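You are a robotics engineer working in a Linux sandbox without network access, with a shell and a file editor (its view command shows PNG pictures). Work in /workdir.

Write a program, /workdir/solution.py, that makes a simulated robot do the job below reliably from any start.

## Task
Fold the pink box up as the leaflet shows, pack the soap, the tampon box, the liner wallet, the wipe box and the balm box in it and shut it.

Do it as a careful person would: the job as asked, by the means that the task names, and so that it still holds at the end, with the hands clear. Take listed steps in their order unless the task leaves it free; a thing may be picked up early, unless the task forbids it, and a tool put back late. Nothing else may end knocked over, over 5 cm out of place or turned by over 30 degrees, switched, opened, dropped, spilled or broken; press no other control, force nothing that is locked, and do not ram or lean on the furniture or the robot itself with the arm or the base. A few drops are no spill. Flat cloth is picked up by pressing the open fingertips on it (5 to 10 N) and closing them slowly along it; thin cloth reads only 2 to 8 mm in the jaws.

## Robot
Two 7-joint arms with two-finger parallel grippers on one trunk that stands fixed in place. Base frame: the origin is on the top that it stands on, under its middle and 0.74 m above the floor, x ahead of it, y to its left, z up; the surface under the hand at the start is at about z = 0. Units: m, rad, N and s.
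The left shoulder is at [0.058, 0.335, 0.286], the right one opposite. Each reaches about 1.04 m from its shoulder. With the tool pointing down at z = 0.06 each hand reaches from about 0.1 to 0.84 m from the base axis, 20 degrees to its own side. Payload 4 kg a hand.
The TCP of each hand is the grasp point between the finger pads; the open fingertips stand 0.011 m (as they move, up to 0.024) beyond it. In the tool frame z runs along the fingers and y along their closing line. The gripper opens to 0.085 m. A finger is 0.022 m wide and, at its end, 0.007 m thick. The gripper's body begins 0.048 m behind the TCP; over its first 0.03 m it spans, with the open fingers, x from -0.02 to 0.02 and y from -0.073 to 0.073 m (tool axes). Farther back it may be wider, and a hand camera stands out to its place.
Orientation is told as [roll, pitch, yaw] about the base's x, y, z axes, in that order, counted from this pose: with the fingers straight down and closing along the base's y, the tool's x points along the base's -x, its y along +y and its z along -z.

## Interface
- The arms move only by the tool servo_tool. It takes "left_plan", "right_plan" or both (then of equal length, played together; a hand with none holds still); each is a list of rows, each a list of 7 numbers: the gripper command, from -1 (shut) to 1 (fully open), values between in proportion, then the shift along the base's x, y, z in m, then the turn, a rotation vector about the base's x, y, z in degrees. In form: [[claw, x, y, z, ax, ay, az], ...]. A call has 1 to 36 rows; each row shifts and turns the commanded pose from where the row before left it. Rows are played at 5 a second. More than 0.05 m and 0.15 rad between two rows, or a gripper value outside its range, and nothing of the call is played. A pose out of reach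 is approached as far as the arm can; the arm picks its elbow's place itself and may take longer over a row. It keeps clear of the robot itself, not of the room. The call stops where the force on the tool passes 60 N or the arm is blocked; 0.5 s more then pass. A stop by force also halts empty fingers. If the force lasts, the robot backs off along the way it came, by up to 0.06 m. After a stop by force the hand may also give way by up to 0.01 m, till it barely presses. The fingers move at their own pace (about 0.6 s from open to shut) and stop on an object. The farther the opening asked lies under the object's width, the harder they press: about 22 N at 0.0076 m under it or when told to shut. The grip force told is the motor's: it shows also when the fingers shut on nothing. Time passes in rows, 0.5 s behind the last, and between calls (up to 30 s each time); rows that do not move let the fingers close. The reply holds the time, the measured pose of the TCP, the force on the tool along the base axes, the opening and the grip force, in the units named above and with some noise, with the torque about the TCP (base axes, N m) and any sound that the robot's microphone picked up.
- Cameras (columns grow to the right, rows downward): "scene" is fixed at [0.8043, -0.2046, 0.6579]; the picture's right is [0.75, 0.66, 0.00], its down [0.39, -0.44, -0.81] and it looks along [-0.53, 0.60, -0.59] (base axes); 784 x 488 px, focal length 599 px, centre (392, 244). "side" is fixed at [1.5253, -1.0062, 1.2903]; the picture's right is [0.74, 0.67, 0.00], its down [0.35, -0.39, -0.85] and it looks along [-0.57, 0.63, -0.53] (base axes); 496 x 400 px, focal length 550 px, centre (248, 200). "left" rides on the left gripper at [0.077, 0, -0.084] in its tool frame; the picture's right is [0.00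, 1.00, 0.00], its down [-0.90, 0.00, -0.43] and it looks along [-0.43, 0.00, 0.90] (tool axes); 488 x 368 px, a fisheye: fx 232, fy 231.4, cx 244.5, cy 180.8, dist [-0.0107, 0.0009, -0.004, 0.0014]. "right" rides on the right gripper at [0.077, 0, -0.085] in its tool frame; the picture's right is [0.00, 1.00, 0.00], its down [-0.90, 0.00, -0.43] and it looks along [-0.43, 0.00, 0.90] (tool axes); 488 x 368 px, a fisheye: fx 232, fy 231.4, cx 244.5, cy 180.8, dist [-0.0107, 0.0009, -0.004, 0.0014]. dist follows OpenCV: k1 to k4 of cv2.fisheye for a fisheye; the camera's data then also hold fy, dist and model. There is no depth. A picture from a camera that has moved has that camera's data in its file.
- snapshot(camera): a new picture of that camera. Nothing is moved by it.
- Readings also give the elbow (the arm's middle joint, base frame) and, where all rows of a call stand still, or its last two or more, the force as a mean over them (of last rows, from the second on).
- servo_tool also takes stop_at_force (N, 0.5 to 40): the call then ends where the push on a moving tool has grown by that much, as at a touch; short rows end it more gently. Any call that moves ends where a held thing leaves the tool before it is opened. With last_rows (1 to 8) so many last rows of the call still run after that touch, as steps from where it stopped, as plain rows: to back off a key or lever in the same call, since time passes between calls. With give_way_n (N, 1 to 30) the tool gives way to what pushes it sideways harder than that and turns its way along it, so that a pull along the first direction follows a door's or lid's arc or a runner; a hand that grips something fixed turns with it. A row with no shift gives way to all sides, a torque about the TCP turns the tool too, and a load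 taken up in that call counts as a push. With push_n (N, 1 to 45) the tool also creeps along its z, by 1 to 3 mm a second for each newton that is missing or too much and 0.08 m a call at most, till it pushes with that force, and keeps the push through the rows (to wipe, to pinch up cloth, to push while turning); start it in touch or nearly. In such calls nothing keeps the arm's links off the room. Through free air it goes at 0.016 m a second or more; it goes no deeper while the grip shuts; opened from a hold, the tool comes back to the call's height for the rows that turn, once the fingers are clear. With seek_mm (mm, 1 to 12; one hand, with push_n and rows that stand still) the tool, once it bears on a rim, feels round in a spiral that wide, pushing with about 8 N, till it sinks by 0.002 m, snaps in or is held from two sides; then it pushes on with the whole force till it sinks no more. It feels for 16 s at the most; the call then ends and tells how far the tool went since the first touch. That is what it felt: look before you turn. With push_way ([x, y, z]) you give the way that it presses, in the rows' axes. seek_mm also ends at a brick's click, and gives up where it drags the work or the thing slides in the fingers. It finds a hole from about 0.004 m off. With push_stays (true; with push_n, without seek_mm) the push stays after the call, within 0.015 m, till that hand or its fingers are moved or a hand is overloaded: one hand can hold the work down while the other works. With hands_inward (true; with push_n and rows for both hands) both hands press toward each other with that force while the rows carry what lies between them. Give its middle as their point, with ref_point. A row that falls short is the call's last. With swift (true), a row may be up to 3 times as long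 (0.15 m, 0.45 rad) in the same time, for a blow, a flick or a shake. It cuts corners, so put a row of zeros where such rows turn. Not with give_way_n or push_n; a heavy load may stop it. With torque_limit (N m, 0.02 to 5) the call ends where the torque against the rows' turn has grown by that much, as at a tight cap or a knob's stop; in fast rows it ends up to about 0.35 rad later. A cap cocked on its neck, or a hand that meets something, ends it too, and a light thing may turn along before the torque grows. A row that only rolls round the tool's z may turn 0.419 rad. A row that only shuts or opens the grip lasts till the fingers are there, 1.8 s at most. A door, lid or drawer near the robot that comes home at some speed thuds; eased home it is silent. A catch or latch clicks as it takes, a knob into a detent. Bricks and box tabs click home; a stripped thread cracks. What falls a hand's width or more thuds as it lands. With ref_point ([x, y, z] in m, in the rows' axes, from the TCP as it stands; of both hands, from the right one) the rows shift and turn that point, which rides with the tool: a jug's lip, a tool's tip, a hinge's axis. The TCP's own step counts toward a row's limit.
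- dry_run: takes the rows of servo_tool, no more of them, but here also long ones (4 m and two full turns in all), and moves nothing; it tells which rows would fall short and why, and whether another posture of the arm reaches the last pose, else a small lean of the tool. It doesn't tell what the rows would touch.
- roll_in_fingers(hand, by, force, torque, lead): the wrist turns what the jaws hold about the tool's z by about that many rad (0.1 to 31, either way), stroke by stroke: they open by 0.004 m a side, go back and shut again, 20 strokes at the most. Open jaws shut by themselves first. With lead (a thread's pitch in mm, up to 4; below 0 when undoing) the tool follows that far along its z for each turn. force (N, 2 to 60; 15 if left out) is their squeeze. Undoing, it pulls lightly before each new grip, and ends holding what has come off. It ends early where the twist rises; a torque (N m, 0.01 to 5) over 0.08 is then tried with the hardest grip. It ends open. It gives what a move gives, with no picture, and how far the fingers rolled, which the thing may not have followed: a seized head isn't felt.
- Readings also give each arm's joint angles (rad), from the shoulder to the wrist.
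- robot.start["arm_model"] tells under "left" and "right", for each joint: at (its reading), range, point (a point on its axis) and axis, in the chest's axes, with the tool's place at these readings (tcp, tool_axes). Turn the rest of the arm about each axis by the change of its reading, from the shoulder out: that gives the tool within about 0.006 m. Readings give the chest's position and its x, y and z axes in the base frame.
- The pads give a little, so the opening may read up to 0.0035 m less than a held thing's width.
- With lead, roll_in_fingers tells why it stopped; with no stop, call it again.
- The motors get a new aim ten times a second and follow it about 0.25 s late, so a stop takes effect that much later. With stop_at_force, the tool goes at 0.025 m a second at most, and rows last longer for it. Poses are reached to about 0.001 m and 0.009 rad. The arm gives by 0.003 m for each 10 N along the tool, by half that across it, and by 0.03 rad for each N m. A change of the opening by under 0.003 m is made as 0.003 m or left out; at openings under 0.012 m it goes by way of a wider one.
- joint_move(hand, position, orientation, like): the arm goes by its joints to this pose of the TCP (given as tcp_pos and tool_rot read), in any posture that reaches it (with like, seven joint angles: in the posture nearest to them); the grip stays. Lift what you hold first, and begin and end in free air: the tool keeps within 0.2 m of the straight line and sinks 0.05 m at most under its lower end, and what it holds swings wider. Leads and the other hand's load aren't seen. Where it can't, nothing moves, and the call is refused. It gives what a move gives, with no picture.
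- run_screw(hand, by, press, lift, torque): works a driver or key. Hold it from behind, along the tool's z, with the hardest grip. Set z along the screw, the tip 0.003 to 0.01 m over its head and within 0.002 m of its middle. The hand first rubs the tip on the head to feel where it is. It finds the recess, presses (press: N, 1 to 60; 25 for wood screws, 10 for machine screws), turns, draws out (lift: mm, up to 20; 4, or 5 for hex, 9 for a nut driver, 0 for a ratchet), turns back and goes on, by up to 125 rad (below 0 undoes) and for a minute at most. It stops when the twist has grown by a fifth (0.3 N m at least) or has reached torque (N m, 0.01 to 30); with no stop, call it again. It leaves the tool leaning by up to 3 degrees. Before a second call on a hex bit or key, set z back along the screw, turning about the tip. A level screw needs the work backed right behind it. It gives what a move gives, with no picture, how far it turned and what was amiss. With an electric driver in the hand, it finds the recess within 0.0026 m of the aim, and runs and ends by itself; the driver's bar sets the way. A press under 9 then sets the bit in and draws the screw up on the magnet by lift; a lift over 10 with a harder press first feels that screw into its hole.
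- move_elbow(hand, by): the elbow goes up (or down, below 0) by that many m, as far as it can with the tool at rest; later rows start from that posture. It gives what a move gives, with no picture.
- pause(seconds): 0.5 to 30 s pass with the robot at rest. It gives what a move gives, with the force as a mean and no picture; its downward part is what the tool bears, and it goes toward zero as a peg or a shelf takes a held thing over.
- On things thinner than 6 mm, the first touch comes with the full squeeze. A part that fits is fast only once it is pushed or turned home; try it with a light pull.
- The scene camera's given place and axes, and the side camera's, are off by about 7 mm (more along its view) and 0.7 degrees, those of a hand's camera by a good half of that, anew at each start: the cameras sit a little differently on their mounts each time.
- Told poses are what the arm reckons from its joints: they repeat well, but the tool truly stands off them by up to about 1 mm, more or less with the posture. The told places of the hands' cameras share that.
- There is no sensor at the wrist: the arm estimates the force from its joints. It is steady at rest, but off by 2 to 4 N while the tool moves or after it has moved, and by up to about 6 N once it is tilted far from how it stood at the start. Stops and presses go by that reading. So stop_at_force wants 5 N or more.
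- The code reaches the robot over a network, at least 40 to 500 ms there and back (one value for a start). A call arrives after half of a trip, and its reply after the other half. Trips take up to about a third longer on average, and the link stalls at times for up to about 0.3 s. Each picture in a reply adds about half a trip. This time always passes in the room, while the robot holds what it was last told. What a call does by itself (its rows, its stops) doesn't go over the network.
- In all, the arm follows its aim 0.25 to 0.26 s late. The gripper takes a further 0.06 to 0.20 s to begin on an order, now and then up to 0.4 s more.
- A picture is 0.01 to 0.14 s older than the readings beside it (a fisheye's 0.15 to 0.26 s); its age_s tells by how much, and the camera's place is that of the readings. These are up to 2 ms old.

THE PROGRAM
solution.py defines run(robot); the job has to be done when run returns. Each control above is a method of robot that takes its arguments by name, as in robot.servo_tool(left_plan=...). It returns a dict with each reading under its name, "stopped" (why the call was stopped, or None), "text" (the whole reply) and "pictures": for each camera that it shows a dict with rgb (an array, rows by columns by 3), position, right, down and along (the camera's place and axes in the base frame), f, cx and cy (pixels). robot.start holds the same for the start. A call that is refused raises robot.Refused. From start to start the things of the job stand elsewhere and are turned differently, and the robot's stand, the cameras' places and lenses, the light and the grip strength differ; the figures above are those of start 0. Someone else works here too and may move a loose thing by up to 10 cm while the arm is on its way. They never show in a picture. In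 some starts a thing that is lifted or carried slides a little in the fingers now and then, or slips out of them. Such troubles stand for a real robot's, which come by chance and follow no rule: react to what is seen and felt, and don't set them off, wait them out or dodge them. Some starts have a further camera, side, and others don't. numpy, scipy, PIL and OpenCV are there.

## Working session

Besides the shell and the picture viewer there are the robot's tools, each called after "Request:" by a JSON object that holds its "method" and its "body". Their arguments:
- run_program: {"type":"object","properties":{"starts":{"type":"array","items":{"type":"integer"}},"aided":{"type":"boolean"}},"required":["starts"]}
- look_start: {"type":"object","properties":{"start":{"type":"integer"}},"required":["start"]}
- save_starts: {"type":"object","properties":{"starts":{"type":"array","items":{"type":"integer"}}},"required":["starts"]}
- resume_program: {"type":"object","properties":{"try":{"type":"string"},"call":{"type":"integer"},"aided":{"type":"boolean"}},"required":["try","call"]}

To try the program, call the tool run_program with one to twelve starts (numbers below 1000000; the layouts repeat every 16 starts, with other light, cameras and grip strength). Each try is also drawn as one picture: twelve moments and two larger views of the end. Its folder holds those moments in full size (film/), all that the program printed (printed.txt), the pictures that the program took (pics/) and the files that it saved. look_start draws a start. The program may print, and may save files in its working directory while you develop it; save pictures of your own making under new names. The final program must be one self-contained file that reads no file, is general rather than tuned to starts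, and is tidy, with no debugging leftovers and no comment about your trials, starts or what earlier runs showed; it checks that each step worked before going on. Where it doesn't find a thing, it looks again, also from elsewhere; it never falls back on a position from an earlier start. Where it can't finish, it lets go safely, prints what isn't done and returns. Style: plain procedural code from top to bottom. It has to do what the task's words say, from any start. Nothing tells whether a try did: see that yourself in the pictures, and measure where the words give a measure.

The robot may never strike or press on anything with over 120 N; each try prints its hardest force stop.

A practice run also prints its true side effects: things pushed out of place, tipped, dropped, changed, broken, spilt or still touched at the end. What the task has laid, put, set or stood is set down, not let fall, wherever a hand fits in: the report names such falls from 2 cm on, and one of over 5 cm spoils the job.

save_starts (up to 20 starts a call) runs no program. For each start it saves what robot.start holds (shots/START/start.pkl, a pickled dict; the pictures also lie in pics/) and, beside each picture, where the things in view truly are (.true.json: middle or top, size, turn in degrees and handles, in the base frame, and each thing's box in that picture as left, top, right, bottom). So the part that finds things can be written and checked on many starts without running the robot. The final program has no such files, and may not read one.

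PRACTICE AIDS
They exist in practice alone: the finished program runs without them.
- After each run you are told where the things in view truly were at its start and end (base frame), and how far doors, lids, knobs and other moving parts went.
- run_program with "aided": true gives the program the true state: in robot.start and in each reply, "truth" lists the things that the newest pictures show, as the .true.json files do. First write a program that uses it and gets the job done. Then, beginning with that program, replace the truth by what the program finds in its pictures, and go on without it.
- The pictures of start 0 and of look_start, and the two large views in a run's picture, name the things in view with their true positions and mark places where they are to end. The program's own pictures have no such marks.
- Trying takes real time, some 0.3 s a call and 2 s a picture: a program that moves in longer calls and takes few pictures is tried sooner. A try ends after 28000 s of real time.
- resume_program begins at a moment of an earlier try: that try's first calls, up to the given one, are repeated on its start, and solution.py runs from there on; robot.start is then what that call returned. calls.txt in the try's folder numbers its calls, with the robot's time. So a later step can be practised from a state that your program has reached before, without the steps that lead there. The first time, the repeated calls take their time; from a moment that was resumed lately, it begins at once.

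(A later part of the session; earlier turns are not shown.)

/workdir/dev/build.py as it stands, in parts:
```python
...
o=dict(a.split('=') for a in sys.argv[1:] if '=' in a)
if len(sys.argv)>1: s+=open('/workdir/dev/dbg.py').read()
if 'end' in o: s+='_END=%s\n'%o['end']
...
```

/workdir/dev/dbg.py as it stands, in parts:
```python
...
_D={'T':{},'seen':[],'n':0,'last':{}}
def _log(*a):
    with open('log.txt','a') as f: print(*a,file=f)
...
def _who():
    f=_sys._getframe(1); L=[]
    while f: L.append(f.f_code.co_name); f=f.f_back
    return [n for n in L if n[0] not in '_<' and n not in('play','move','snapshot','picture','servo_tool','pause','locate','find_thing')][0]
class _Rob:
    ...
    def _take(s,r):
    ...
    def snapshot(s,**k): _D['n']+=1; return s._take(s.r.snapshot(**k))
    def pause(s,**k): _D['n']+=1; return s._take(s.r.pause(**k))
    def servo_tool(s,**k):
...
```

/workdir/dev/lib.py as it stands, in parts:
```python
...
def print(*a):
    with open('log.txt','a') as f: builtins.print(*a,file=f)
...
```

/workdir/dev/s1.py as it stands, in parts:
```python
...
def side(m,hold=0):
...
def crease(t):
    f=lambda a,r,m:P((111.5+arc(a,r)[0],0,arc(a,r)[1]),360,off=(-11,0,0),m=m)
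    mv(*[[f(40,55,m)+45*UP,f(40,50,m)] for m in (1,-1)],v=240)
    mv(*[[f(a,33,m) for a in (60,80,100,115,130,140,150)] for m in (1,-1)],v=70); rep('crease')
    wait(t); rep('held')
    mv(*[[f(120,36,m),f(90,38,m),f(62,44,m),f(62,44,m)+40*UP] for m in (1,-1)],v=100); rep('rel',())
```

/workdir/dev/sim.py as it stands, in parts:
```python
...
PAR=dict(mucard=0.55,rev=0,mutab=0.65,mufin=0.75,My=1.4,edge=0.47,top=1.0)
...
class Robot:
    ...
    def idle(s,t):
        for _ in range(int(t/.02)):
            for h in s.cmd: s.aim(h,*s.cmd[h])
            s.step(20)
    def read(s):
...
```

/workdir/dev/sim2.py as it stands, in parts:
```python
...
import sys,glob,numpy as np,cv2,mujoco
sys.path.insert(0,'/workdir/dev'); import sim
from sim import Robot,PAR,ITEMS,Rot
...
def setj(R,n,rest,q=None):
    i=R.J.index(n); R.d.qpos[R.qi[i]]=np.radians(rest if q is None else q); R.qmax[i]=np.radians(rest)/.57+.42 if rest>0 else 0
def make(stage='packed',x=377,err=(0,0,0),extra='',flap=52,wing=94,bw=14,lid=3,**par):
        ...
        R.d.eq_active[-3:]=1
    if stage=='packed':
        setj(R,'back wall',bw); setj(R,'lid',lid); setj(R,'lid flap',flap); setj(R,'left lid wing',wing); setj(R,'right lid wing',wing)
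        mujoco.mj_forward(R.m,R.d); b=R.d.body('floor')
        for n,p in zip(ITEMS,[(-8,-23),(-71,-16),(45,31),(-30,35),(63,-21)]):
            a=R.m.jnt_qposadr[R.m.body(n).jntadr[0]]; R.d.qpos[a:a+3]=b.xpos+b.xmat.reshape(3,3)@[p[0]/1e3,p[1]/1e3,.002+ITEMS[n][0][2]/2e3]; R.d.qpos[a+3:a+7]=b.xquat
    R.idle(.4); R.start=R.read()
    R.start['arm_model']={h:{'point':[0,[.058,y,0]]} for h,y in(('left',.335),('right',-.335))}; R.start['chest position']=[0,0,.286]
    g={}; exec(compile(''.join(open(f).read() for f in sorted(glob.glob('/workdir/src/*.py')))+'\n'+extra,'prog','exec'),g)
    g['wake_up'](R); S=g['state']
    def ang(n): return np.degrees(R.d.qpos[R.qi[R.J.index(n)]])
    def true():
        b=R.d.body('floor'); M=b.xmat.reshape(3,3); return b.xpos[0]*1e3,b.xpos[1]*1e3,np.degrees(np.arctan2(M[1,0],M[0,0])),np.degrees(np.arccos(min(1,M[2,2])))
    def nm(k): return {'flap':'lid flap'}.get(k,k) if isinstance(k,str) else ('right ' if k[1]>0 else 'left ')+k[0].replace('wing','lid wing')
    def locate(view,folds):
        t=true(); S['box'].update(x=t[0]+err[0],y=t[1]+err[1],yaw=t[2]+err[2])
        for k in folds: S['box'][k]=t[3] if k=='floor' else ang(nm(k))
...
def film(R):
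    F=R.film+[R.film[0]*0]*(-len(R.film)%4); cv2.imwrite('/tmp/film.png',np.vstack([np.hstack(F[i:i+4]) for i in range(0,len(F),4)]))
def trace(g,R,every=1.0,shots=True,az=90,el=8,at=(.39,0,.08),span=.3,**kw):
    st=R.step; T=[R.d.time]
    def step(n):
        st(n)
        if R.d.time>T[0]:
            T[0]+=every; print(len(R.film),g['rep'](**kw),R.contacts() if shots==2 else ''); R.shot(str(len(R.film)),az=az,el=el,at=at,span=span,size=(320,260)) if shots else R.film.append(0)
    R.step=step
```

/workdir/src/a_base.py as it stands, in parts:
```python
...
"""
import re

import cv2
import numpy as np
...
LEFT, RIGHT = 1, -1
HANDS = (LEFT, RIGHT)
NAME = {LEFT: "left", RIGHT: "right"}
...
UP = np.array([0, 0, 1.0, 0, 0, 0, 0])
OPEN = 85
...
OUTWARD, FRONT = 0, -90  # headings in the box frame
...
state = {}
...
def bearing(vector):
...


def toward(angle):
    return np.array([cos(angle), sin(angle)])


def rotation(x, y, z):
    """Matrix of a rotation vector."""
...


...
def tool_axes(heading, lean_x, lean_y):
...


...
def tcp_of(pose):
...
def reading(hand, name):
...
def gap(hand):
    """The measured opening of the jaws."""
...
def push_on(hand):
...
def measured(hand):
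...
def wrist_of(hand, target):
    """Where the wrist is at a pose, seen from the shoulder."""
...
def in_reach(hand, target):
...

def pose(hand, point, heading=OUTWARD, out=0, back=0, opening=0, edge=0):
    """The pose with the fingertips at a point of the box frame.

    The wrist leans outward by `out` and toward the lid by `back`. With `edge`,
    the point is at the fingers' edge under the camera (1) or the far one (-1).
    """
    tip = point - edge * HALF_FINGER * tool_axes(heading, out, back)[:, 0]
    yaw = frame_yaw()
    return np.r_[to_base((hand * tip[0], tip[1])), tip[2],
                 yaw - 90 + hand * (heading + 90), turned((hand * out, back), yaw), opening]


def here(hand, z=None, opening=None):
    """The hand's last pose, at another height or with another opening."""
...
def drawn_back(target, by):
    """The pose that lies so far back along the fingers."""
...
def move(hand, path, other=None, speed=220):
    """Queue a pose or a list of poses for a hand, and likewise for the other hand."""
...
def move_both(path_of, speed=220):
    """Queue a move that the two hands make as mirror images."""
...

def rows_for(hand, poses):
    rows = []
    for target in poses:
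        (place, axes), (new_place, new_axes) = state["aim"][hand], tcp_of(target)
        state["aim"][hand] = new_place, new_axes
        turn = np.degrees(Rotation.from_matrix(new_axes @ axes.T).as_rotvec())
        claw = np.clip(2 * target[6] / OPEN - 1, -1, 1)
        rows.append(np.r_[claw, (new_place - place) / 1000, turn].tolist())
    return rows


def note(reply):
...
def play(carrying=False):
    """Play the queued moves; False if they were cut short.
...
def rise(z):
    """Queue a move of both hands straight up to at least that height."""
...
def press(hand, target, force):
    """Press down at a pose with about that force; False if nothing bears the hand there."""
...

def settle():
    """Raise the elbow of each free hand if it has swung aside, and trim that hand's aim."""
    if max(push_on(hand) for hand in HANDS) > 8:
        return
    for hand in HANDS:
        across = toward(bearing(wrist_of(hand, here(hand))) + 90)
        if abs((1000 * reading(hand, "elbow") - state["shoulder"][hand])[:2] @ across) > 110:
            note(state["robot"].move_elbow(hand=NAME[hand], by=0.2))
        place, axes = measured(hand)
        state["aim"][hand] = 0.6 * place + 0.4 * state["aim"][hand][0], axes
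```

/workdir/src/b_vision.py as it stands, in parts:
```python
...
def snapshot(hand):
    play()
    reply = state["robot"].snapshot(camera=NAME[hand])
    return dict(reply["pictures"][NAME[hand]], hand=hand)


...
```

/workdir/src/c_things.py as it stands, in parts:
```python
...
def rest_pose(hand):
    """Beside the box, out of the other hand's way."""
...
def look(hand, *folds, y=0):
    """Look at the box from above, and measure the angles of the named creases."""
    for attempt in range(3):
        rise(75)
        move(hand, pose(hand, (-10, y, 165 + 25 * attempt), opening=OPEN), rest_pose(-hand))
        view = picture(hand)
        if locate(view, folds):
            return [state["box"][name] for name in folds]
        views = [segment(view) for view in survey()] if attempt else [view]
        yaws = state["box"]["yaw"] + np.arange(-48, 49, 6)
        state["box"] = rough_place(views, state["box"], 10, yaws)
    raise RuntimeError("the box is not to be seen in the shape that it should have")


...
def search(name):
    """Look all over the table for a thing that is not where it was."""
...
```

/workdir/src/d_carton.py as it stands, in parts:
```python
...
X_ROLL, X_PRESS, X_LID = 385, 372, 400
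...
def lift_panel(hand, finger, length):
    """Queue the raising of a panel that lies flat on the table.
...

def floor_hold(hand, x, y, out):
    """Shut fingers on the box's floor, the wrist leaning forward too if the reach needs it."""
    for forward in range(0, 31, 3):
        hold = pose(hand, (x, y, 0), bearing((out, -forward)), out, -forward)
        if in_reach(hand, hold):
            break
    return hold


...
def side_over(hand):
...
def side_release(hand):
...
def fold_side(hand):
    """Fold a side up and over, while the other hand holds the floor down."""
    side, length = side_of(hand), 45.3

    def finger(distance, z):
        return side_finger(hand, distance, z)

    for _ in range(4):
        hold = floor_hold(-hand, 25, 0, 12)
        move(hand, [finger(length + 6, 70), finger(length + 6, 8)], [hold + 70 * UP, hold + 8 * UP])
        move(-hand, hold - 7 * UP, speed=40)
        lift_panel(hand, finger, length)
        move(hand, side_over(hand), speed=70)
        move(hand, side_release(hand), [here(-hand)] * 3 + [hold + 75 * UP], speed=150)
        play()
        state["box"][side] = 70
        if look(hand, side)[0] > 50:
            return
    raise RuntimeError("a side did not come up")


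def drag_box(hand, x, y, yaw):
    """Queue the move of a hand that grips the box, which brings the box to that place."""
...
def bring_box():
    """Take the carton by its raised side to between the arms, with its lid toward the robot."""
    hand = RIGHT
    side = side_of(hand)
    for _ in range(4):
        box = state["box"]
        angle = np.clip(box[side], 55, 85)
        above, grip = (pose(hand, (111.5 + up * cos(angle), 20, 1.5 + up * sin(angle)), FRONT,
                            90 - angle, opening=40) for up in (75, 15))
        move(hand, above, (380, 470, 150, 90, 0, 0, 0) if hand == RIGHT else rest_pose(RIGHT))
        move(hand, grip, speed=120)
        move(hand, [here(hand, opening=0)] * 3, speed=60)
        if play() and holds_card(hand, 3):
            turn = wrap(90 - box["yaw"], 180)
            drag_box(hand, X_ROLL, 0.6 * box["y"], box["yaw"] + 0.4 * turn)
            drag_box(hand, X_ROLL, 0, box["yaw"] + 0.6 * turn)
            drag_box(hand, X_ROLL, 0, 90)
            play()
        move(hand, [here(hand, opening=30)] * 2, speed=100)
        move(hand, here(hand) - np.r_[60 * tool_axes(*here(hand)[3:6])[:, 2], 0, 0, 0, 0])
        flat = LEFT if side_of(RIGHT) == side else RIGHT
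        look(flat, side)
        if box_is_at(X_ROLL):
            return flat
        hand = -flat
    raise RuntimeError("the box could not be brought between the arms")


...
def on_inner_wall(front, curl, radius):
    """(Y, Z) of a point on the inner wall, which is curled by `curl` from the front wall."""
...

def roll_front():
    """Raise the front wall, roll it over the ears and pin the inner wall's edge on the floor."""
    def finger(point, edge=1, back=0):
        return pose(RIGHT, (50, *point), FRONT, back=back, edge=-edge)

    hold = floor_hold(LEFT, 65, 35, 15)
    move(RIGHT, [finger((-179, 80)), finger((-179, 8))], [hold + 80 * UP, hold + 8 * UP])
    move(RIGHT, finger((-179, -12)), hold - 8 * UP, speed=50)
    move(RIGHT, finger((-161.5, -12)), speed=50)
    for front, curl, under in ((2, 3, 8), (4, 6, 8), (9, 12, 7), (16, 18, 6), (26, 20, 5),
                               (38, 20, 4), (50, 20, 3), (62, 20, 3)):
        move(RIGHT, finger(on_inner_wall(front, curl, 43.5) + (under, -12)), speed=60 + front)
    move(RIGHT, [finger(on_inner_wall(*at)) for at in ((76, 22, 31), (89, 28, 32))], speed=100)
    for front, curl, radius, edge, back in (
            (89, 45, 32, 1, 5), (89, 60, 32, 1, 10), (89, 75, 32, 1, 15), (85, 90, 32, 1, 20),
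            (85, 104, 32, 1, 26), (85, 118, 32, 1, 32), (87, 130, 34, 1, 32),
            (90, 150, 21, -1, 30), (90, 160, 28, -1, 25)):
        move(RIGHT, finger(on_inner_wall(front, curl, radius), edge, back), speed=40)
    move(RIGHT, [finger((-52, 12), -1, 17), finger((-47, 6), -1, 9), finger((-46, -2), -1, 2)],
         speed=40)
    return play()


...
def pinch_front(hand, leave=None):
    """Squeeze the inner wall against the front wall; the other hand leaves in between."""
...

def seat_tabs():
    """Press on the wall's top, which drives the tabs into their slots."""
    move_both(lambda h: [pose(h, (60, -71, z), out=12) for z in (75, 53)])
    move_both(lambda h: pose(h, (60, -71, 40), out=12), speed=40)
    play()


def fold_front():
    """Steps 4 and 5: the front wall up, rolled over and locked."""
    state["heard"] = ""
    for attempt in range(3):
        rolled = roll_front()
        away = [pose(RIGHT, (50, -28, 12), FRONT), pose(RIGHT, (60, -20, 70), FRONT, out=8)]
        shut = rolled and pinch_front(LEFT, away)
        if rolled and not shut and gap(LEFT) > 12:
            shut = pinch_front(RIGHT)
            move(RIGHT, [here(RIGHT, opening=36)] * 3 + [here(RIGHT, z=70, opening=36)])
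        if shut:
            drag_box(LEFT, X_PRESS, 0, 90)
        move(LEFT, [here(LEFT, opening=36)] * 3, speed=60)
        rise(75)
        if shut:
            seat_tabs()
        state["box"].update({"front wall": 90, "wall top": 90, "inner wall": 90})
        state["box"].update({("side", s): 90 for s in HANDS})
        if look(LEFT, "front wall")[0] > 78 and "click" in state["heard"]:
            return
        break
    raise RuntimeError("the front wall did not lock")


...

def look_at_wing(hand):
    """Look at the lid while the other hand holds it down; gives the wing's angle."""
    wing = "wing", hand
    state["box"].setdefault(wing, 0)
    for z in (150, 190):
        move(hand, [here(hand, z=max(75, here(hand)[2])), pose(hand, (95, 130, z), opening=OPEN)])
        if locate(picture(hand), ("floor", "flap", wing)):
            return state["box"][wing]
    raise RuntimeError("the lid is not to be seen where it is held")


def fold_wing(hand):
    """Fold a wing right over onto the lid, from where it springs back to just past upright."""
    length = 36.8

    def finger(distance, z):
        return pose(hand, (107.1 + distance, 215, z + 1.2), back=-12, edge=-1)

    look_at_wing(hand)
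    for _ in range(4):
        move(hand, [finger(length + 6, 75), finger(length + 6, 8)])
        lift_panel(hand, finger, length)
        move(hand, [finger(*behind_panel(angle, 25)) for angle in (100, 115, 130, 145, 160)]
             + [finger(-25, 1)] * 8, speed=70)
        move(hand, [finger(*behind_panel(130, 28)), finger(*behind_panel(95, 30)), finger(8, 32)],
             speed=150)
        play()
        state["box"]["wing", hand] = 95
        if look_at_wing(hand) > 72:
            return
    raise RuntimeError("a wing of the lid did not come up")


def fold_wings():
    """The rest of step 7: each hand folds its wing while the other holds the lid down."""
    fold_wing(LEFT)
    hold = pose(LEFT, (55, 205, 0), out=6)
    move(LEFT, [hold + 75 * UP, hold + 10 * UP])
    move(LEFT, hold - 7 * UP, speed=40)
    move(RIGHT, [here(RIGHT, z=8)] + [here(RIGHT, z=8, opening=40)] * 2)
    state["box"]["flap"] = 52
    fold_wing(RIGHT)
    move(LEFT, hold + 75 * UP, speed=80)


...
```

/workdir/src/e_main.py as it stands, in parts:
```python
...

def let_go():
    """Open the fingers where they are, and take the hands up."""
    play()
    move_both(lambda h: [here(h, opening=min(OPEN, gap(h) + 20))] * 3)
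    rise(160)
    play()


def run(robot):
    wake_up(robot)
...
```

```bash
cd /workdir && cp -r src /tmp/src_ctx6 && cat > /tmp/ed.py <<'E'
def ed(f,*pairs):
    p='/workdir/src/'+f+'.py' if '/' not in f else f; s=open(p).read()
    for a,b in zip(pairs[::2],pairs[1::2]):
        assert s.count(a)==1,(s.count(a),a); s=s.replace(a,b)
    open(p,'w').write(s)
def fn(f,name,new):
    import re
    p='/workdir/src/'+f+'.py'; s=open(p).read(); m=re.search(r'^def %s\(.*?\n\n\n'%name,s,re.S|re.M); assert m,name
    open(p,'w').write(s[:m.start()]+(new.strip('\n')+'\n\n\n' if new else '')+s[m.end():])
E
cp /tmp/ed.py dev/ed.py; cat > /tmp/e1.py <<'E'
import sys; sys.path.insert(0,'/workdir/dev')
from ed import *
fn('a_base','rows_for','''
def rows_for(hand, poses):
    rows = []
    for target in poses:
        (place, axes), (new_place, new_axes) = state["aim"][hand], tcp_of(target)
        shift = np.round(new_place - place, 1)
        turn = np.round(np.degrees(Rotation.from_matrix(new_axes @ axes.T).as_rotvec()), 1)
        state["aim"][hand] = place + shift, rotation(*turn) @ axes
        rows.append(np.r_[np.clip(2 * target[6] / OPEN - 1, -1, 1), shift / 1000, turn].tolist())
    return rows
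''')
fn('a_base','settle','''
def settle():
    """With both hands free, raise an elbow that has swung aside, and trim the hands' aims."""
    if max(push_on(hand) for hand in HANDS) > 8:
        return
    for hand in HANDS:
        across = toward(bearing(wrist_of(hand, here(hand))) + 90)
        if abs((1000 * reading(hand, "elbow") - state["shoulder"][hand])[:2] @ across) > 130:
            with suppress(state["robot"].Refused):
                note(state["robot"].move_elbow(hand=NAME[hand], by=0.2))
        place, axes = measured(hand)
        state["aim"][hand] = (place + state["aim"][hand][0]) / 2, axes
''')
ed('a_base','import re\n','import re\nfrom contextlib import suppress\n')
ed('b_vision','''    play()
    reply = state["robot"].snapshot''','''    play()
    settle()
    reply = state["robot"].snapshot''')
ed('/workdir/dev/dbg.py',"    def pause(","""    def move_elbow(s,**k):
        _D['n']+=1; h=k['hand']; e=state['reply'][h+'_elbow']; r=s.r.move_elbow(**k); _log('  elbow',h[0],'+%.0f'%(1e3*(r[h+'_elbow'][2]-e[2]))); return s._take(dict(r,text=''))
    def pause(""","'locate','find_thing')]","'locate','find_thing','settle','move_elbow')]")
E
python3 /tmp/e1.py; cat > dev/ear.py <<'E'
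import sys; sys.path.insert(0,'/workdir/dev')
from sim2 import *
from multiprocessing import Pool
def one(a):
    k,extra=a; r=np.random.default_rng(k); mu=r.uniform(.35,.95)
    g,R=make('ears',x=385,err=(*r.uniform(-3.5,3.5,2),r.uniform(-.7,.7)),extra=extra,mucard=mu,mutab=r.uniform(.4,.8),mufin=r.uniform(.4,1.1))
    for n in R.J:
        if 'ear' in n: setj(R,n,0)
    R.idle(.3); R.peak[:]=0; lo=[99]; st=R.step
    def step(n): st(n); lo[0]=min(lo[0],g['ang']('left side'))
    R.step=step; g['sweep_ears'](-1)
    return '%d mu%.2f/%.2f peak %.0f low %.0f '%(k,mu,PAR['mufin'],R.peak[1],lo[0])+g['rep'](('left side','left front ear','left back ear'))
if __name__=='__main__':
    for s in Pool(2).map(one,[(k,open(sys.argv[1]).read()) for k in range(int(sys.argv[2]))]): print(s)
E
echo > /tmp/n.py; time python3 dev/ear.py /tmp/n.py 10
```

```text
0 mu0.73/1.04 peak 44 low 72 box(20 24 y-9 t0) l(1 1 -1) r(1 -1 -1) LS=90 LFE=26 LBE=71
1 mu0.66/0.70 peak 42 low 83 box(26 -9 y7 t0) l(1 1 -1) r(1 0 -1) LS=91 LFE=0 LBE=44
2 mu0.51/0.91 peak 26 low 71 box(2 3 y-2 t0) l(1 1 -1) r(1 0 -1) LS=88 LFE=80 LBE=79
3 mu0.40/0.70 peak 18 low 73 box(0 -1 y-1 t0) l(1 0 -1) r(1 0 -1) LS=91 LFE=80 LBE=82
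4 mu0.92/0.66 peak 50 low 81 box(22 -8 y7 t0) l(1 1 -1) r(1 0 -1) LS=91 LFE=0 LBE=48
5 mu0.83/0.67 peak 48 low 83 box(24 -10 y8 t0) l(1 1 -1) r(1 0 -1) LS=91 LFE=0 LBE=44
6 mu0.67/0.84 peak 44 low 72 box(25 23 y-7 t0) l(1 1 -1) r(1 0 -1) LS=90 LFE=19 LBE=70
7 mu0.73/1.01 peak 48 low 82 box(19 4 y2 t0) l(1 1 -1) r(1 0 -1) LS=91 LFE=0 LBE=44
8 mu0.55/0.67 peak 44 low 73 box(24 -2 y6 t0) l(1 1 -1) r(1 0 -1) LS=90 LFE=0 LBE=60
9 mu0.87/1.04 peak 48 low 82 box(20 1 y2 t0) l(1 1 -1) r(1 0 -1) LS=90 LFE=0 LBE=47
real	0m14.691s
user	0m25.222s
sys	0m0.191s
```

```bash
cd /workdir && cat > /tmp/e2.py <<'E'
import sys; sys.path.insert(0,'/workdir/dev')
from ed import *
fn('d_carton','sweep_ears','''
def ear_path(hand, end):
    """Round an ear's crease and on against the side.

    The fingers slide toward the crease as they go: sliding away from it, they
    would draw the side inward and jam the ear on the card below it.
    """
    steps = ((30, 48), (11, 49), (-3, 44), (-10, 38), (-15, 32), (-19, 18), (-20, 7), (-29, -4),
             (-31, -22), (-21.5, -35), (-18, -35), (-18, -35))
    return [pose(hand, (111.5 + x, end * (70.8 + y), 7)) for x, y in steps]


def sweep_ears(hand):
    """Sweep the two ears of a side in, and so far on that they stay in."""
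    hold = floor_hold(-hand, 50, 0, 15)
    move(hand, ear_path(hand, 1)[0] + 60 * UP, [hold + 70 * UP, hold + 5 * UP])
    if not press(-hand, hold, 28):
        return
    for end in (1, -1):
        path = ear_path(hand, end)
        move(hand, [path[0] + 53 * UP, path[0]], speed=200)
        move(hand, path[1:], speed=70)
        move(hand, [pose(hand, (88, end * 34, 20)), pose(hand, (88, end * 30, 60))], speed=200)
    upright = [(140, 60), (140, 33)] + [(121, 33)] * 4 + [(140, 40), (140, 75)]
    move(hand, [pose(hand, (x, 0, z)) for x, z in upright],
         [here(-hand)] * 7 + [hold + 75 * UP], speed=200)
    play()
''')
ed('d_carton','hold = pose(hand, (x, y, 0), bearing','hold = pose(hand, (x, y, 3), bearing')
E
python3 /tmp/e2.py;  time python3 dev/ear.py /tmp/n.py 12
```

```text
0 mu0.73/1.04 peak 38 low 71 box(12 22 y-11 t0) l(1 1 -1) r(1 -1 -1) LS=87 LFE=44 LBE=78
1 mu0.66/0.70 peak 34 low 72 box(18 28 y-11 t0) l(1 1 -1) r(1 0 -1) LS=89 LFE=38 LBE=76
2 mu0.51/0.91 peak 19 low 72 box(0 6 y-3 t0) l(1 1 -1) r(1 0 -1) LS=91 LFE=77 LBE=79
3 mu0.40/0.70 peak 14 low 72 box(0 3 y-3 t0) l(1 1 -1) r(1 0 -1) LS=91 LFE=78 LBE=80
4 mu0.92/0.66 peak 27 low 73 box(-1 9 y-4 t0) l(1 1 -1) r(1 0 -1) LS=91 LFE=74 LBE=78
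5 mu0.83/0.67 peak 22 low 72 box(1 6 y-2 t0) l(0 1 -1) r(1 0 -1) LS=91 LFE=79 LBE=81
6 mu0.67/0.84 peak 26 low 71 box(4 11 y-6 t0) l(1 1 -1) r(1 0 -1) LS=89 LFE=73 LBE=80
7 mu0.73/1.01 peak 22 low 71 box(1 12 y-4 t0) l(1 1 -1) r(1 0 -1) LS=91 LFE=73 LBE=79
8 mu0.55/0.67 peak 16 low 73 box(1 2 y0 t0) l(0 0 -1) r(1 0 -1) LS=91 LFE=83 LBE=84
9 mu0.87/1.04 peak 36 low 71 box(6 21 y-10 t0) l(1 1 -1) r(1 0 -1) LS=91 LFE=50 LBE=76
10 mu0.92/0.50 peak 28 low 74 box(-1 5 y-2 t0) l(1 1 -1) r(1 0 -1) LS=91 LFE=77 LBE=78
11 mu0.43/1.05 peak 18 low 71 box(4 13 y-7 t0) l(1 1 -1) r(1 0 -1) LS=90 LFE=71 LBE=80
real	0m29.172s
user	0m50.068s
sys	0m0.319s
```

```bash
cd /workdir && cat > /tmp/ear1.py <<'E'
import sys; sys.path.insert(0,'/workdir/dev')
from sim2 import *
g,R=make('ears',x=385,mucard=.66,mutab=.6,mufin=.7)
for n in R.J:
    if 'ear' in n: setj(R,n,0)
R.idle(.3); trace(g,R,.4,shots=2,az=200,el=35,at=(.33,-.1,.02),span=.16,keys=('left side','left front ear','left back ear'))
g['sweep_ears'](-1); R.film=R.film[10:22]; film(R)
E
python3 /tmp/ear1.py | sed -n 10,24p | cut -c1-220
```

```text
9 box(0 0 y0 t0) l(1 1 19) r(-1 -1 1) LS=86 LFE=0 LBE=-0 {}
10 box(0 0 y0 t0) l(1 1 27) r(-1 -1 0) LS=86 LFE=0 LBE=-0 {}
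11 box(0 0 y0 t0) l(1 0 27) r(0 0 0) LS=86 LFE=0 LBE=-0 {}
12 box(0 0 y0 t0) l(1 0 27) r(0 0 29) LS=86 LFE=0 LBE=-0 {}
13 box(0 0 y0 t0) l(0 0 27) r(-10 -1 4) LS=86 LFE=0 LBE=-0 {}
14 box(0 0 y0 t0) l(0 0 27) r(-10 3 1) LS=86 LFE=0 LBE=8 {'rightbf/left back ear': 0.6}
15 box(0 0 y0 t0) l(0 0 27) r(-10 8 1) LS=91 LFE=0 LBE=24 {'rightbf/left back ear': 2.2}
16 box(0 0 y0 t0) l(0 0 27) r(-5 12 0) LS=92 LFE=0 LBE=51 {'rightbf/left back ear': 2.5}
17 box(0 0 y0 t0) l(0 0 27) r(-2 16 0) LS=91 LFE=0 LBE=88 {'rightbf/left back ear': 2.6}
18 box(0 -2 y1 t0) l(1 -1 27) r(-10 19 1) LS=92 LFE=0 LBE=104 {'floor/left back ear': 1.6, 'rightbf/left back ear': 8.2}
19 box(0 -3 y1 t0) l(1 -2 27) r(-2 15 1) LS=89 LFE=0 LBE=135 {'rightbf/left back ear': 2.5}
20 box(0 -3 y1 t0) l(1 -2 27) r(7 10 1) LS=86 LFE=0 LBE=153 {'rightaf/left back ear': 0.4, 'rightbf/left back ear': 1.5}
21 box(0 -3 y1 t0) l(1 -2 27) r(3 3 0) LS=86 LFE=0 LBE=165 {'rightaf/left back ear': 0.7, 'rightbf/left back ear': 1.3}
22 box(0 -3 y1 t0) l(1 -2 27) r(0 4 -23) LS=74 LFE=0 LBE=151 {'rightbf/left back ear': 1.9}
23 box(0 -3 y1 t0) l(1 -2 27) r(14 37 -3) LS=80 LFE=0 LBE=79 {}
```

View /tmp/film.png

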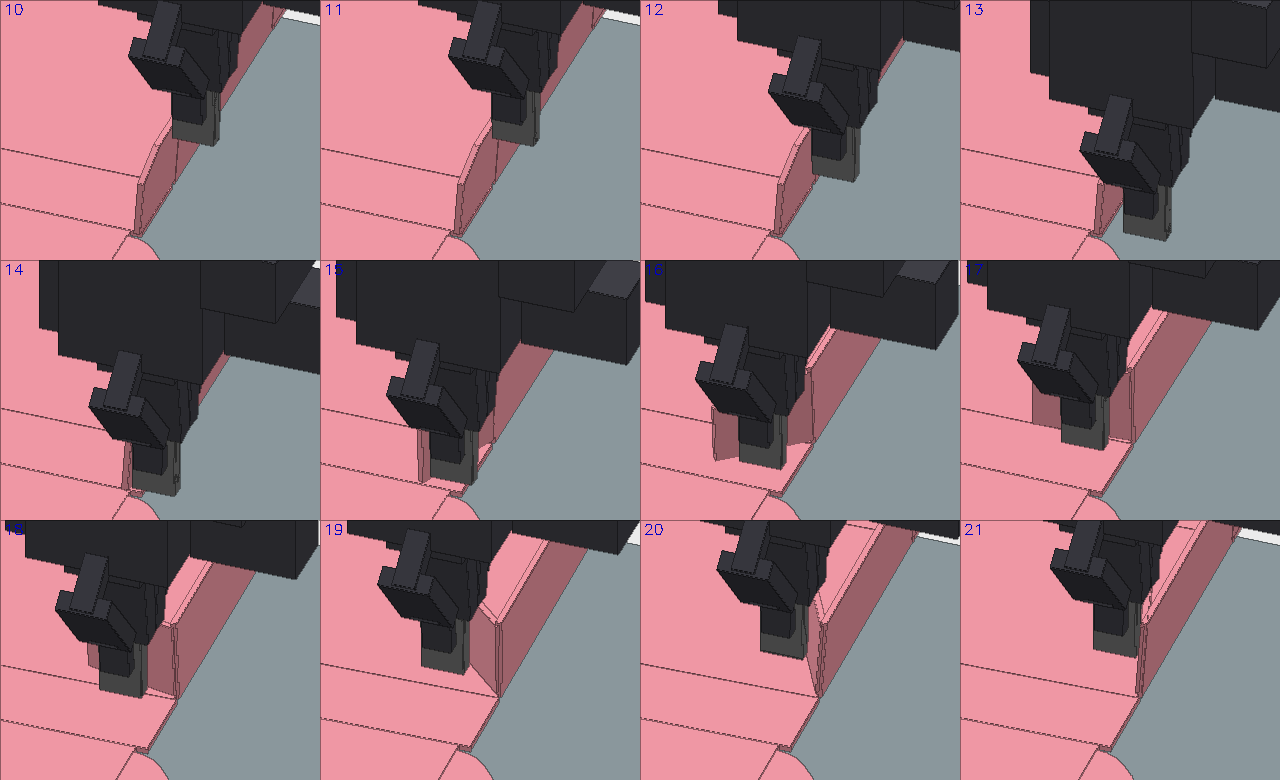

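```bash
cd /workdir && cat > /tmp/e2.py <<'E'
import sys; sys.path.insert(0,'/workdir/dev')
from ed import *
ed('d_carton','''((30, 48), (11, 49), (-3, 44), (-10, 38), (-15, 32), (-19, 18), (-20, 7), (-29, -4),
             (-31, -22), (-21.5, -35), (-18, -35), (-18, -35))''','''((30, 48), (11, 49), (-3, 45), (-11, 39), (-18, 30), (-23, 18), (-24, 7), (-23, -8),
             (-22, -20), (-20.5, -35), (-17.5, -35), (-17.5, -35))''')
E
python3 /tmp/e2.py;  time python3 dev/ear.py /tmp/n.py 12
```

```text
0 mu0.73/1.04 peak 15 low 71 box(3 4 y-2 t0) l(0 1 -1) r(1 -1 -1) LS=89 LFE=82 LBE=85
1 mu0.66/0.70 peak 21 low 72 box(5 15 y-6 t0) l(1 1 -1) r(1 0 -1) LS=89 LFE=70 LBE=80
2 mu0.51/0.91 peak 12 low 72 box(-2 0 y0 t0) l(0 1 -1) r(1 0 -1) LS=91 LFE=81 LBE=81
3 mu0.40/0.70 peak 9 low 73 box(-2 -1 y-1 t0) l(0 0 -1) r(1 0 -1) LS=91 LFE=81 LBE=81
4 mu0.92/0.66 peak 16 low 73 box(-3 1 y0 t0) l(0 0 -1) r(1 0 -1) LS=91 LFE=80 LBE=80
5 mu0.83/0.67 peak 16 low 73 box(0 4 y0 t0) l(0 1 -1) r(1 0 -1) LS=91 LFE=81 LBE=82
6 mu0.67/0.84 peak 15 low 72 box(1 2 y-1 t0) l(0 1 -1) r(1 0 -1) LS=91 LFE=82 LBE=83
7 mu0.73/1.01 peak 14 low 71 box(-2 4 y0 t0) l(0 1 -1) r(1 0 -1) LS=91 LFE=80 LBE=81
8 mu0.55/0.67 peak 17 low 73 box(1 2 y0 t0) l(0 0 -1) r(1 0 -1) LS=90 LFE=83 LBE=84
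9 mu0.87/1.04 peak 15 low 71 box(-1 -1 y-1 t0) l(0 0 -1) r(1 0 -1) LS=91 LFE=82 LBE=82
10 mu0.92/0.50 peak 19 low 74 box(-2 0 y0 t0) l(0 1 -1) r(1 0 -1) LS=91 LFE=81 LBE=80
11 mu0.43/1.05 peak 10 low 71 box(0 3 y-1 t0) l(0 1 -1) r(1 0 -1) LS=91 LFE=81 LBE=82
real	0m20.531s
user	0m37.954s
sys	0m0.094s
```

```bash
cd /workdir && cat > /tmp/e2.py <<'E'
import sys; sys.path.insert(0,'/workdir/dev')
from ed import *
fn('d_carton','ear_path','''
def ear_path(hand, end):
    """Round an ear's crease and on against the side.

    The fingertips lead and slide toward the crease; otherwise they would draw
    the side inward and jam the ear on the card below it.
    """
    steps = ((30, 48, 5, 0), (11, 48, 7, 0), (-3, 44, 7, 3), (-12, 38, 6, 5), (-20, 29, 5, 7),
             (-25, 18, 3, 8), (-27, 7, 0, 8), (-27, -8, 0, 8), (-26, -22, 0, 6),
             (-21, -35, 0, 0), (-17.5, -35, 0, 0), (-17.5, -35, 0, 0))
    return [pose(hand, (111.5 + x, end * (70.8 + y), 8.5), out=out, back=end * trail)
            for x, y, out, trail in steps]
''')
E
python3 /tmp/e2.py;  time python3 dev/ear.py /tmp/n.py 12
```

```text
0 mu0.73/1.04 peak 13 low 71 box(3 -1 y1 t0) l(0 0 -1) r(1 -1 -1) LS=89 LFE=86 LBE=85
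1 mu0.66/0.70 peak 13 low 72 box(3 3 y0 t0) l(0 0 -1) r(1 0 -1) LS=89 LFE=83 LBE=86
2 mu0.51/0.91 peak 9 low 72 box(-2 -1 y1 t0) l(0 0 -1) r(1 0 -1) LS=91 LFE=82 LBE=80
3 mu0.40/0.70 peak 8 low 73 box(-2 -2 y0 t0) l(0 0 -1) r(1 0 -1) LS=91 LFE=81 LBE=81
4 mu0.92/0.66 peak 10 low 73 box(-3 0 y1 t0) l(0 0 -1) r(1 0 -1) LS=91 LFE=81 LBE=80
5 mu0.83/0.67 peak 5 low 73 box(0 2 y0 t0) l(0 0 -1) r(1 0 -1) LS=91 LFE=82 LBE=83
6 mu0.67/0.84 peak 5 low 72 box(1 -1 y0 t0) l(0 0 -1) r(1 0 -1) LS=91 LFE=84 LBE=83
7 mu0.73/1.01 peak 11 low 71 box(-2 3 y0 t0) l(0 0 -1) r(1 0 -1) LS=91 LFE=81 LBE=82
8 mu0.55/0.67 peak 9 low 72 box(1 3 y0 t0) l(0 0 -1) r(1 0 -1) LS=91 LFE=82 LBE=85
9 mu0.87/1.04 peak 9 low 71 box(-1 -1 y0 t0) l(0 0 -1) r(1 0 -1) LS=91 LFE=82 LBE=83
10 mu0.92/0.50 peak 8 low 74 box(-2 -2 y0 t0) l(0 0 -1) r(1 0 -1) LS=91 LFE=82 LBE=80
11 mu0.43/1.05 peak 8 low 71 box(-1 0 y1 t0) l(0 0 -1) r(1 0 -1) LS=91 LFE=82 LBE=82
real	0m16.257s
user	0m30.959s
sys	0m0.128s
```

```bash
cd /workdir && cat > /tmp/e3.py <<'E'
import sys; sys.path.insert(0,'/workdir/dev')
from ed import *
ed('d_carton','''[hold + 70 * UP, hold + 8 * UP])
        move(-hand, hold - 7 * UP, speed=40)
        lift_panel(hand, finger, length)
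        move(hand, side_over(hand), speed=70)
        move(hand, side_release(hand), [here(-hand)] * 3 + [hold + 75 * UP], speed=150)
        play()
''','''[hold + 70 * UP, hold + 5 * UP])
        if press(-hand, hold, 28):
            lift_panel(hand, finger, length)
            move(hand, side_over(hand), speed=70)
            move(hand, side_release(hand), [here(-hand)] * 3 + [hold + 75 * UP], speed=150)
            play()
''',
'move(hand, here(hand) - np.r_[60 * tool_axes(*here(hand)[3:6])[:, 2], 0, 0, 0, 0])','move(hand, drawn_back(here(hand), 60))',
'pose(hand, (95, 130, z), opening=OPEN)','pose(hand, (25, 65, z), opening=OPEN)',
'look_at_wing(hand) > 72','look_at_wing(hand) > 80',
'''    hold = pose(LEFT, (55, 205, 0), out=6)
    move(LEFT, [hold + 75 * UP, hold + 10 * UP])
    move(LEFT, hold - 7 * UP, speed=40)
''','''    hold = pose(LEFT, (55, 205, 3), out=6)
    move(LEFT, [pose(LEFT, (95, 130, 150)), hold + 75 * UP, hold + 7 * UP])
    if not press(LEFT, hold, 28):
        raise RuntimeError("the lid could not be held down")
''',
'''        move(hand, [here(hand, z=max(75, here(hand)[2])), pose(hand, (25, 65, z), opening=OPEN)])
''','''        move(hand, [here(hand, z=max(75, here(hand)[2])), past_other_hand(hand),
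                    pose(hand, (25, 65, z), opening=OPEN)])
''',
'def look_at_wing(hand):','''def past_other_hand(hand):
    return pose(hand, (95, 120, 140), opening=40)


def look_at_wing(hand):''',
'[pose(LEFT, (95, 130, 150)), hold','[past_other_hand(LEFT), hold',
'move(hand, [finger(length + 6, 75), finger(length + 6, 8)])','move(hand, [past_other_hand(hand), finger(length + 6, 75), finger(length + 6, 8)])')
fn('d_carton','roll_front','''
def roll_front(raised):
    """Raise the front wall, roll it over the ears and pin the inner wall's edge on the floor.

    A wall that already stands half up has been rolled before, and is still curled.
    """
    def finger(point, edge=1, back=0):
        return pose(RIGHT, (50, *point), FRONT, back=back, edge=-edge)

    y, z = (-179, 8) if raised < 35 else (-135, 66)
    hold = floor_hold(LEFT, 65, 35, 15)
    move(RIGHT, [finger((y, 110)), finger((y, z))], [hold + 80 * UP, hold + 5 * UP])
    if not press(LEFT, hold, 32):
        return False
    if raised < 35:
        move(RIGHT, [finger((y, -12)), finger((-161.5, -12))], speed=50)
        for front, curl, under in ((2, 3, 8), (4, 6, 8), (9, 12, 7), (16, 18, 6), (26, 20, 5),
                                   (38, 20, 4), (50, 20, 3), (62, 20, 3)):
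            move(RIGHT, finger(on_inner_wall(front, curl, 43.5) + (under, -12)), speed=60 + front)
        move(RIGHT, [finger(on_inner_wall(*at)) for at in ((76, 22, 31), (89, 28, 32))], speed=100)
        move(RIGHT, finger(on_inner_wall(89, 45, 32), back=5), speed=40)
    for front, curl, radius, edge, back in (
            (89, 60, 32, 1, 10), (89, 75, 32, 1, 15), (85, 90, 32, 1, 20), (85, 104, 32, 1, 26),
            (85, 118, 32, 1, 32), (87, 130, 34, 1, 32), (90, 150, 21, -1, 30),
            (90, 160, 28, -1, 25)):
        move(RIGHT, finger(on_inner_wall(front, curl, radius), edge, back), speed=40)
    move(RIGHT, [finger((-52, 12), -1, 17), finger((-47, 6), -1, 9), finger((-46, -2), -1, 2)],
         speed=40)
    return play()
''')
fn('d_carton','seat_tabs','''
def lock_front(leave):
    """Squeeze the rolled wall shut and press on its top, which drives the tabs into their slots."""
    shut = pinch_front(LEFT, leave)
    if not shut and gap(LEFT) > 12:
        shut = pinch_front(RIGHT)
        move(RIGHT, [here(RIGHT, opening=36)] * 3 + [here(RIGHT, z=70, opening=36)])
    if shut:
        drag_box(LEFT, X_PRESS, 0, 90)
    move(LEFT, [here(LEFT, opening=36)] * 3, speed=60)
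    rise(75)
    if shut:
        move_both(lambda h: [pose(h, (60, -71, z), out=12) for z in (75, 53)])
        move_both(lambda h: pose(h, (60, -71, 40), out=12), speed=40)
    return play() and shut
''')
fn('d_carton','fold_front','''
def fold_front():
    """Steps 4 and 5: the front wall up, rolled over and locked.

    It is locked if it stays up and both tabs have clicked, or if it stays up
    when squeezed and pressed once more.
    """
    folded = dict.fromkeys(["front wall", "wall top", "inner wall"], 90)
    away = [pose(RIGHT, (50, -28, 12), FRONT), pose(RIGHT, (60, -20, 70), FRONT, out=8)]
    state["heard"], angle = "", 0
    for _ in range(5):
        stood = angle > 78
        shut = lock_front(None) if stood else roll_front(angle) and lock_front(away)
        state["box"].update(folded)
        angle = look(LEFT, *folded)[0]
        if shut and angle > 78 and (stood or state["heard"].count("click") > 1):
            state["box"].update({**folded, ("side", LEFT): 90, ("side", RIGHT): 90})
            return
    raise RuntimeError("the front wall did not lock")
''')
ed('d_carton','''    away = [pose(RIGHT, (50, -28, 12), FRONT), pose(RIGHT, (60, -20, 70), FRONT, out=8)]
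    state["heard"], angle = "", 0
    for _ in range(5):
''','''    state["heard"], angle = "", 0
    for _ in range(5):
        away = [pose(RIGHT, (50, -28, 12), FRONT), pose(RIGHT, (60, -20, 70), FRONT, out=8)]
''')
ed('c_things','''        move(hand, pose(hand, (-10, y, 165 + 25 * attempt), opening=OPEN), rest_pose(-hand))
''','''        above = [pose(hand, (-10, y, 165 + 25 * attempt), out=out, opening=OPEN)
                 for out in range(0, 31, 3)]
        move(hand, first_in_reach(hand, above), rest_pose(-hand))
''')
ed('a_base','def pose(hand, point,','''def first_in_reach(hand, targets):
    return next((target for target in targets if in_reach(hand, target)), targets[0])


def pose(hand, point,''')
fn('d_carton','floor_hold','''
def floor_hold(hand, x, y, out):
    """Shut fingers on the box's floor, the wrist leaning forward too if the reach needs it."""
    return first_in_reach(hand, [pose(hand, (x, y, 3), bearing((out, -forward)), out, -forward)
                                 for forward in range(0, 40, 3)])
''')
fn('e_main','let_go','''
def let_go():
    """Open the fingers where they are, and take the hands back and up."""
    play()
    move_both(lambda h: [here(h, opening=min(OPEN, gap(h) + 20 * (gap(h) > 1)))] * 3)
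    move_both(lambda h: drawn_back(here(h), 50 * (here(h)[2] < 60)), speed=100)
    rise(160)
    play()
''')
E
python3 /tmp/e3.py; cat > /tmp/roll.py <<'E'
import sys; sys.path.insert(0,'/workdir/dev')
from sim2 import *
g,R=make('ears',x=385,top=.5)
for n,a in(('front wall',50),('wall top',43),('inner wall',24)): setj(R,n,a)
R.idle(.3); K=('front wall','wall top','inner wall','left front ear','right front ear')
trace(g,R,1,shots=0,keys=K); print(g['roll_front'](50),g['rep'](K),R.peak)
E
python3 /tmp/roll.py
```

```text
0 box(0 0 y0 t0) l(2 0 1) r(-3 2 0) FW=50 WT=43 IW=24 LFE=89 RFE=89 
1 box(0 0 y0 t0) l(17 -3 6) r(-19 14 4) FW=50 WT=43 IW=24 LFE=89 RFE=89 
2 box(0 0 y0 t0) l(17 -3 7) r(-19 14 5) FW=50 WT=43 IW=24 LFE=89 RFE=89 
3 box(0 0 y0 t0) l(1 -1 36) r(-1 1 21) FW=50 WT=43 IW=24 LFE=89 RFE=89 
4 box(0 0 y0 t0) l(1 -1 31) r(-1 1 1) FW=50 WT=43 IW=24 LFE=89 RFE=89 
5 box(0 0 y0 t0) l(0 0 31) r(0 -10 -1) FW=50 WT=43 IW=24 LFE=89 RFE=89 
6 box(0 0 y0 t0) l(0 0 31) r(0 -11 -1) FW=58 WT=47 IW=25 LFE=89 RFE=89 
7 box(0 0 y0 t0) l(0 0 31) r(0 -6 6) FW=57 WT=57 IW=32 LFE=89 RFE=89 
8 box(0 0 y0 t0) l(0 0 31) r(0 0 10) FW=53 WT=71 IW=45 LFE=89 RFE=89 
9 box(0 0 y0 t0) l(0 0 31) r(0 0 44) FW=56 WT=61 IW=62 LFE=110 RFE=110 
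10 box(0 0 y0 t0) l(0 0 31) r(0 -2 13) FW=53 WT=53 IW=35 LFE=89 RFE=89 
True box(0 0 y0 t0) l(0 0 31) r(0 -3 13) FW=53 WT=52 IW=35 LFE=89 RFE=89 [3.19951659e+01 6.86848739e+01 4.81722465e-03 3.85111711e+02]
```

```bash
cd /workdir && cat > /tmp/e4.py <<'E'
import sys; sys.path.insert(0,'/workdir/dev')
from ed import *
fn('d_carton','roll_front','''
def roll_front(raised):
    """Raise the front wall, roll it over the ears and pin the inner wall's edge on the floor.

    A wall that already stands half up is still curled, and is pushed near its top crease.
    """
    def finger(point, edge=1, back=0):
        return pose(RIGHT, (50, *point), FRONT, back=back, edge=-edge)

    y, z = (-179, 8) if raised < 35 else (-135, 44)
    hold = floor_hold(LEFT, 65, 35, 15)
    move(RIGHT, [finger((y, 110)), finger((y, z))], [hold + 80 * UP, hold + 5 * UP])
    if not press(LEFT, hold, 32):
        return False
    if raised < 35:
        move(RIGHT, [finger((y, -12)), finger((-161.5, -12))], speed=50)
        for front, curl, under in ((2, 3, 8), (4, 6, 8), (9, 12, 7), (16, 18, 6), (26, 20, 5),
                                   (38, 20, 4), (50, 20, 3), (62, 20, 3)):
            move(RIGHT, finger(on_inner_wall(front, curl, 43.5) + (under, -12)), speed=60 + front)
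        move(RIGHT, [finger(on_inner_wall(*at)) for at in ((76, 22, 31), (89, 28, 32))], speed=100)
        steps = [(89, 45, 32, 1, 5), (89, 60, 32, 1, 10), (89, 75, 32, 1, 15)]
    else:
        move(RIGHT, finger((-76, z)), speed=80)
        steps = [(90, 75, 0, 1, 0), (90, 82, 16, 1, 8)]
    for front, curl, radius, edge, back in steps + [
            (85, 90, 32, 1, 20), (85, 104, 32, 1, 26), (85, 118, 32, 1, 32), (87, 130, 34, 1, 32),
            (90, 150, 21, -1, 30), (90, 160, 28, -1, 25)]:
        move(RIGHT, finger(on_inner_wall(front, curl, radius), edge, back), speed=40)
    move(RIGHT, [finger((-52, 12), -1, 17), finger((-47, 6), -1, 9), finger((-46, -2), -1, 2)],
         speed=40)
    return play()
''')
E
python3 /tmp/e4.py; cat > /tmp/roll.py <<'E'
import sys; sys.path.insert(0,'/workdir/dev')
from sim2 import *
K=('front wall','wall top','inner wall','left front ear','right front ear')
for top in(.6,1):
  for st in((0,0,0),(50,43,24),(50,48,40)):
   for mu in(.5,.9):
    g,R=make('ears',x=385,top=top,mufin=mu)
    for n,a in zip(K,st): setj(R,n,a)
    R.idle(.3); print(top,st,mu,g['roll_front'](st[0]),g['rep'](K)[-36:],R.peak[1].round())
E
python3 /tmp/roll.py
```

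```text
0.6 (0, 0, 0) 0.5 True  13) FW=86 WT=78 IW=74 LFE=90 RFE=90 31.0
0.6 (0, 0, 0) 0.9 True  13) FW=87 WT=89 IW=63 LFE=90 RFE=90 23.0
0.6 (50, 43, 24) 0.5 True  13) FW=87 WT=87 IW=63 LFE=90 RFE=90 19.0
0.6 (50, 43, 24) 0.9 True  13) FW=88 WT=92 IW=60 LFE=90 RFE=90 15.0
0.6 (50, 48, 40) 0.5 True  13) FW=55 WT=49 IW=49 LFE=95 RFE=95 105.0
0.6 (50, 48, 40) 0.9 True 2) FW=70 WT=48 IW=75 LFE=108 RFE=108 104.0
1 (0, 0, 0) 0.5 True  13) FW=88 WT=95 IW=54 LFE=90 RFE=90 25.0
1 (0, 0, 0) 0.9 True  12) FW=88 WT=94 IW=56 LFE=90 RFE=90 39.0
1 (50, 43, 24) 0.5 True  13) FW=87 WT=89 IW=59 LFE=90 RFE=90 18.0
1 (50, 43, 24) 0.9 True  13) FW=87 WT=91 IW=58 LFE=90 RFE=90 25.0
1 (50, 48, 40) 0.5 True  12) FW=85 WT=74 IW=71 LFE=90 RFE=90 77.0
1 (50, 48, 40) 0.9 True  13) FW=86 WT=81 IW=69 LFE=90 RFE=90 21.0
```

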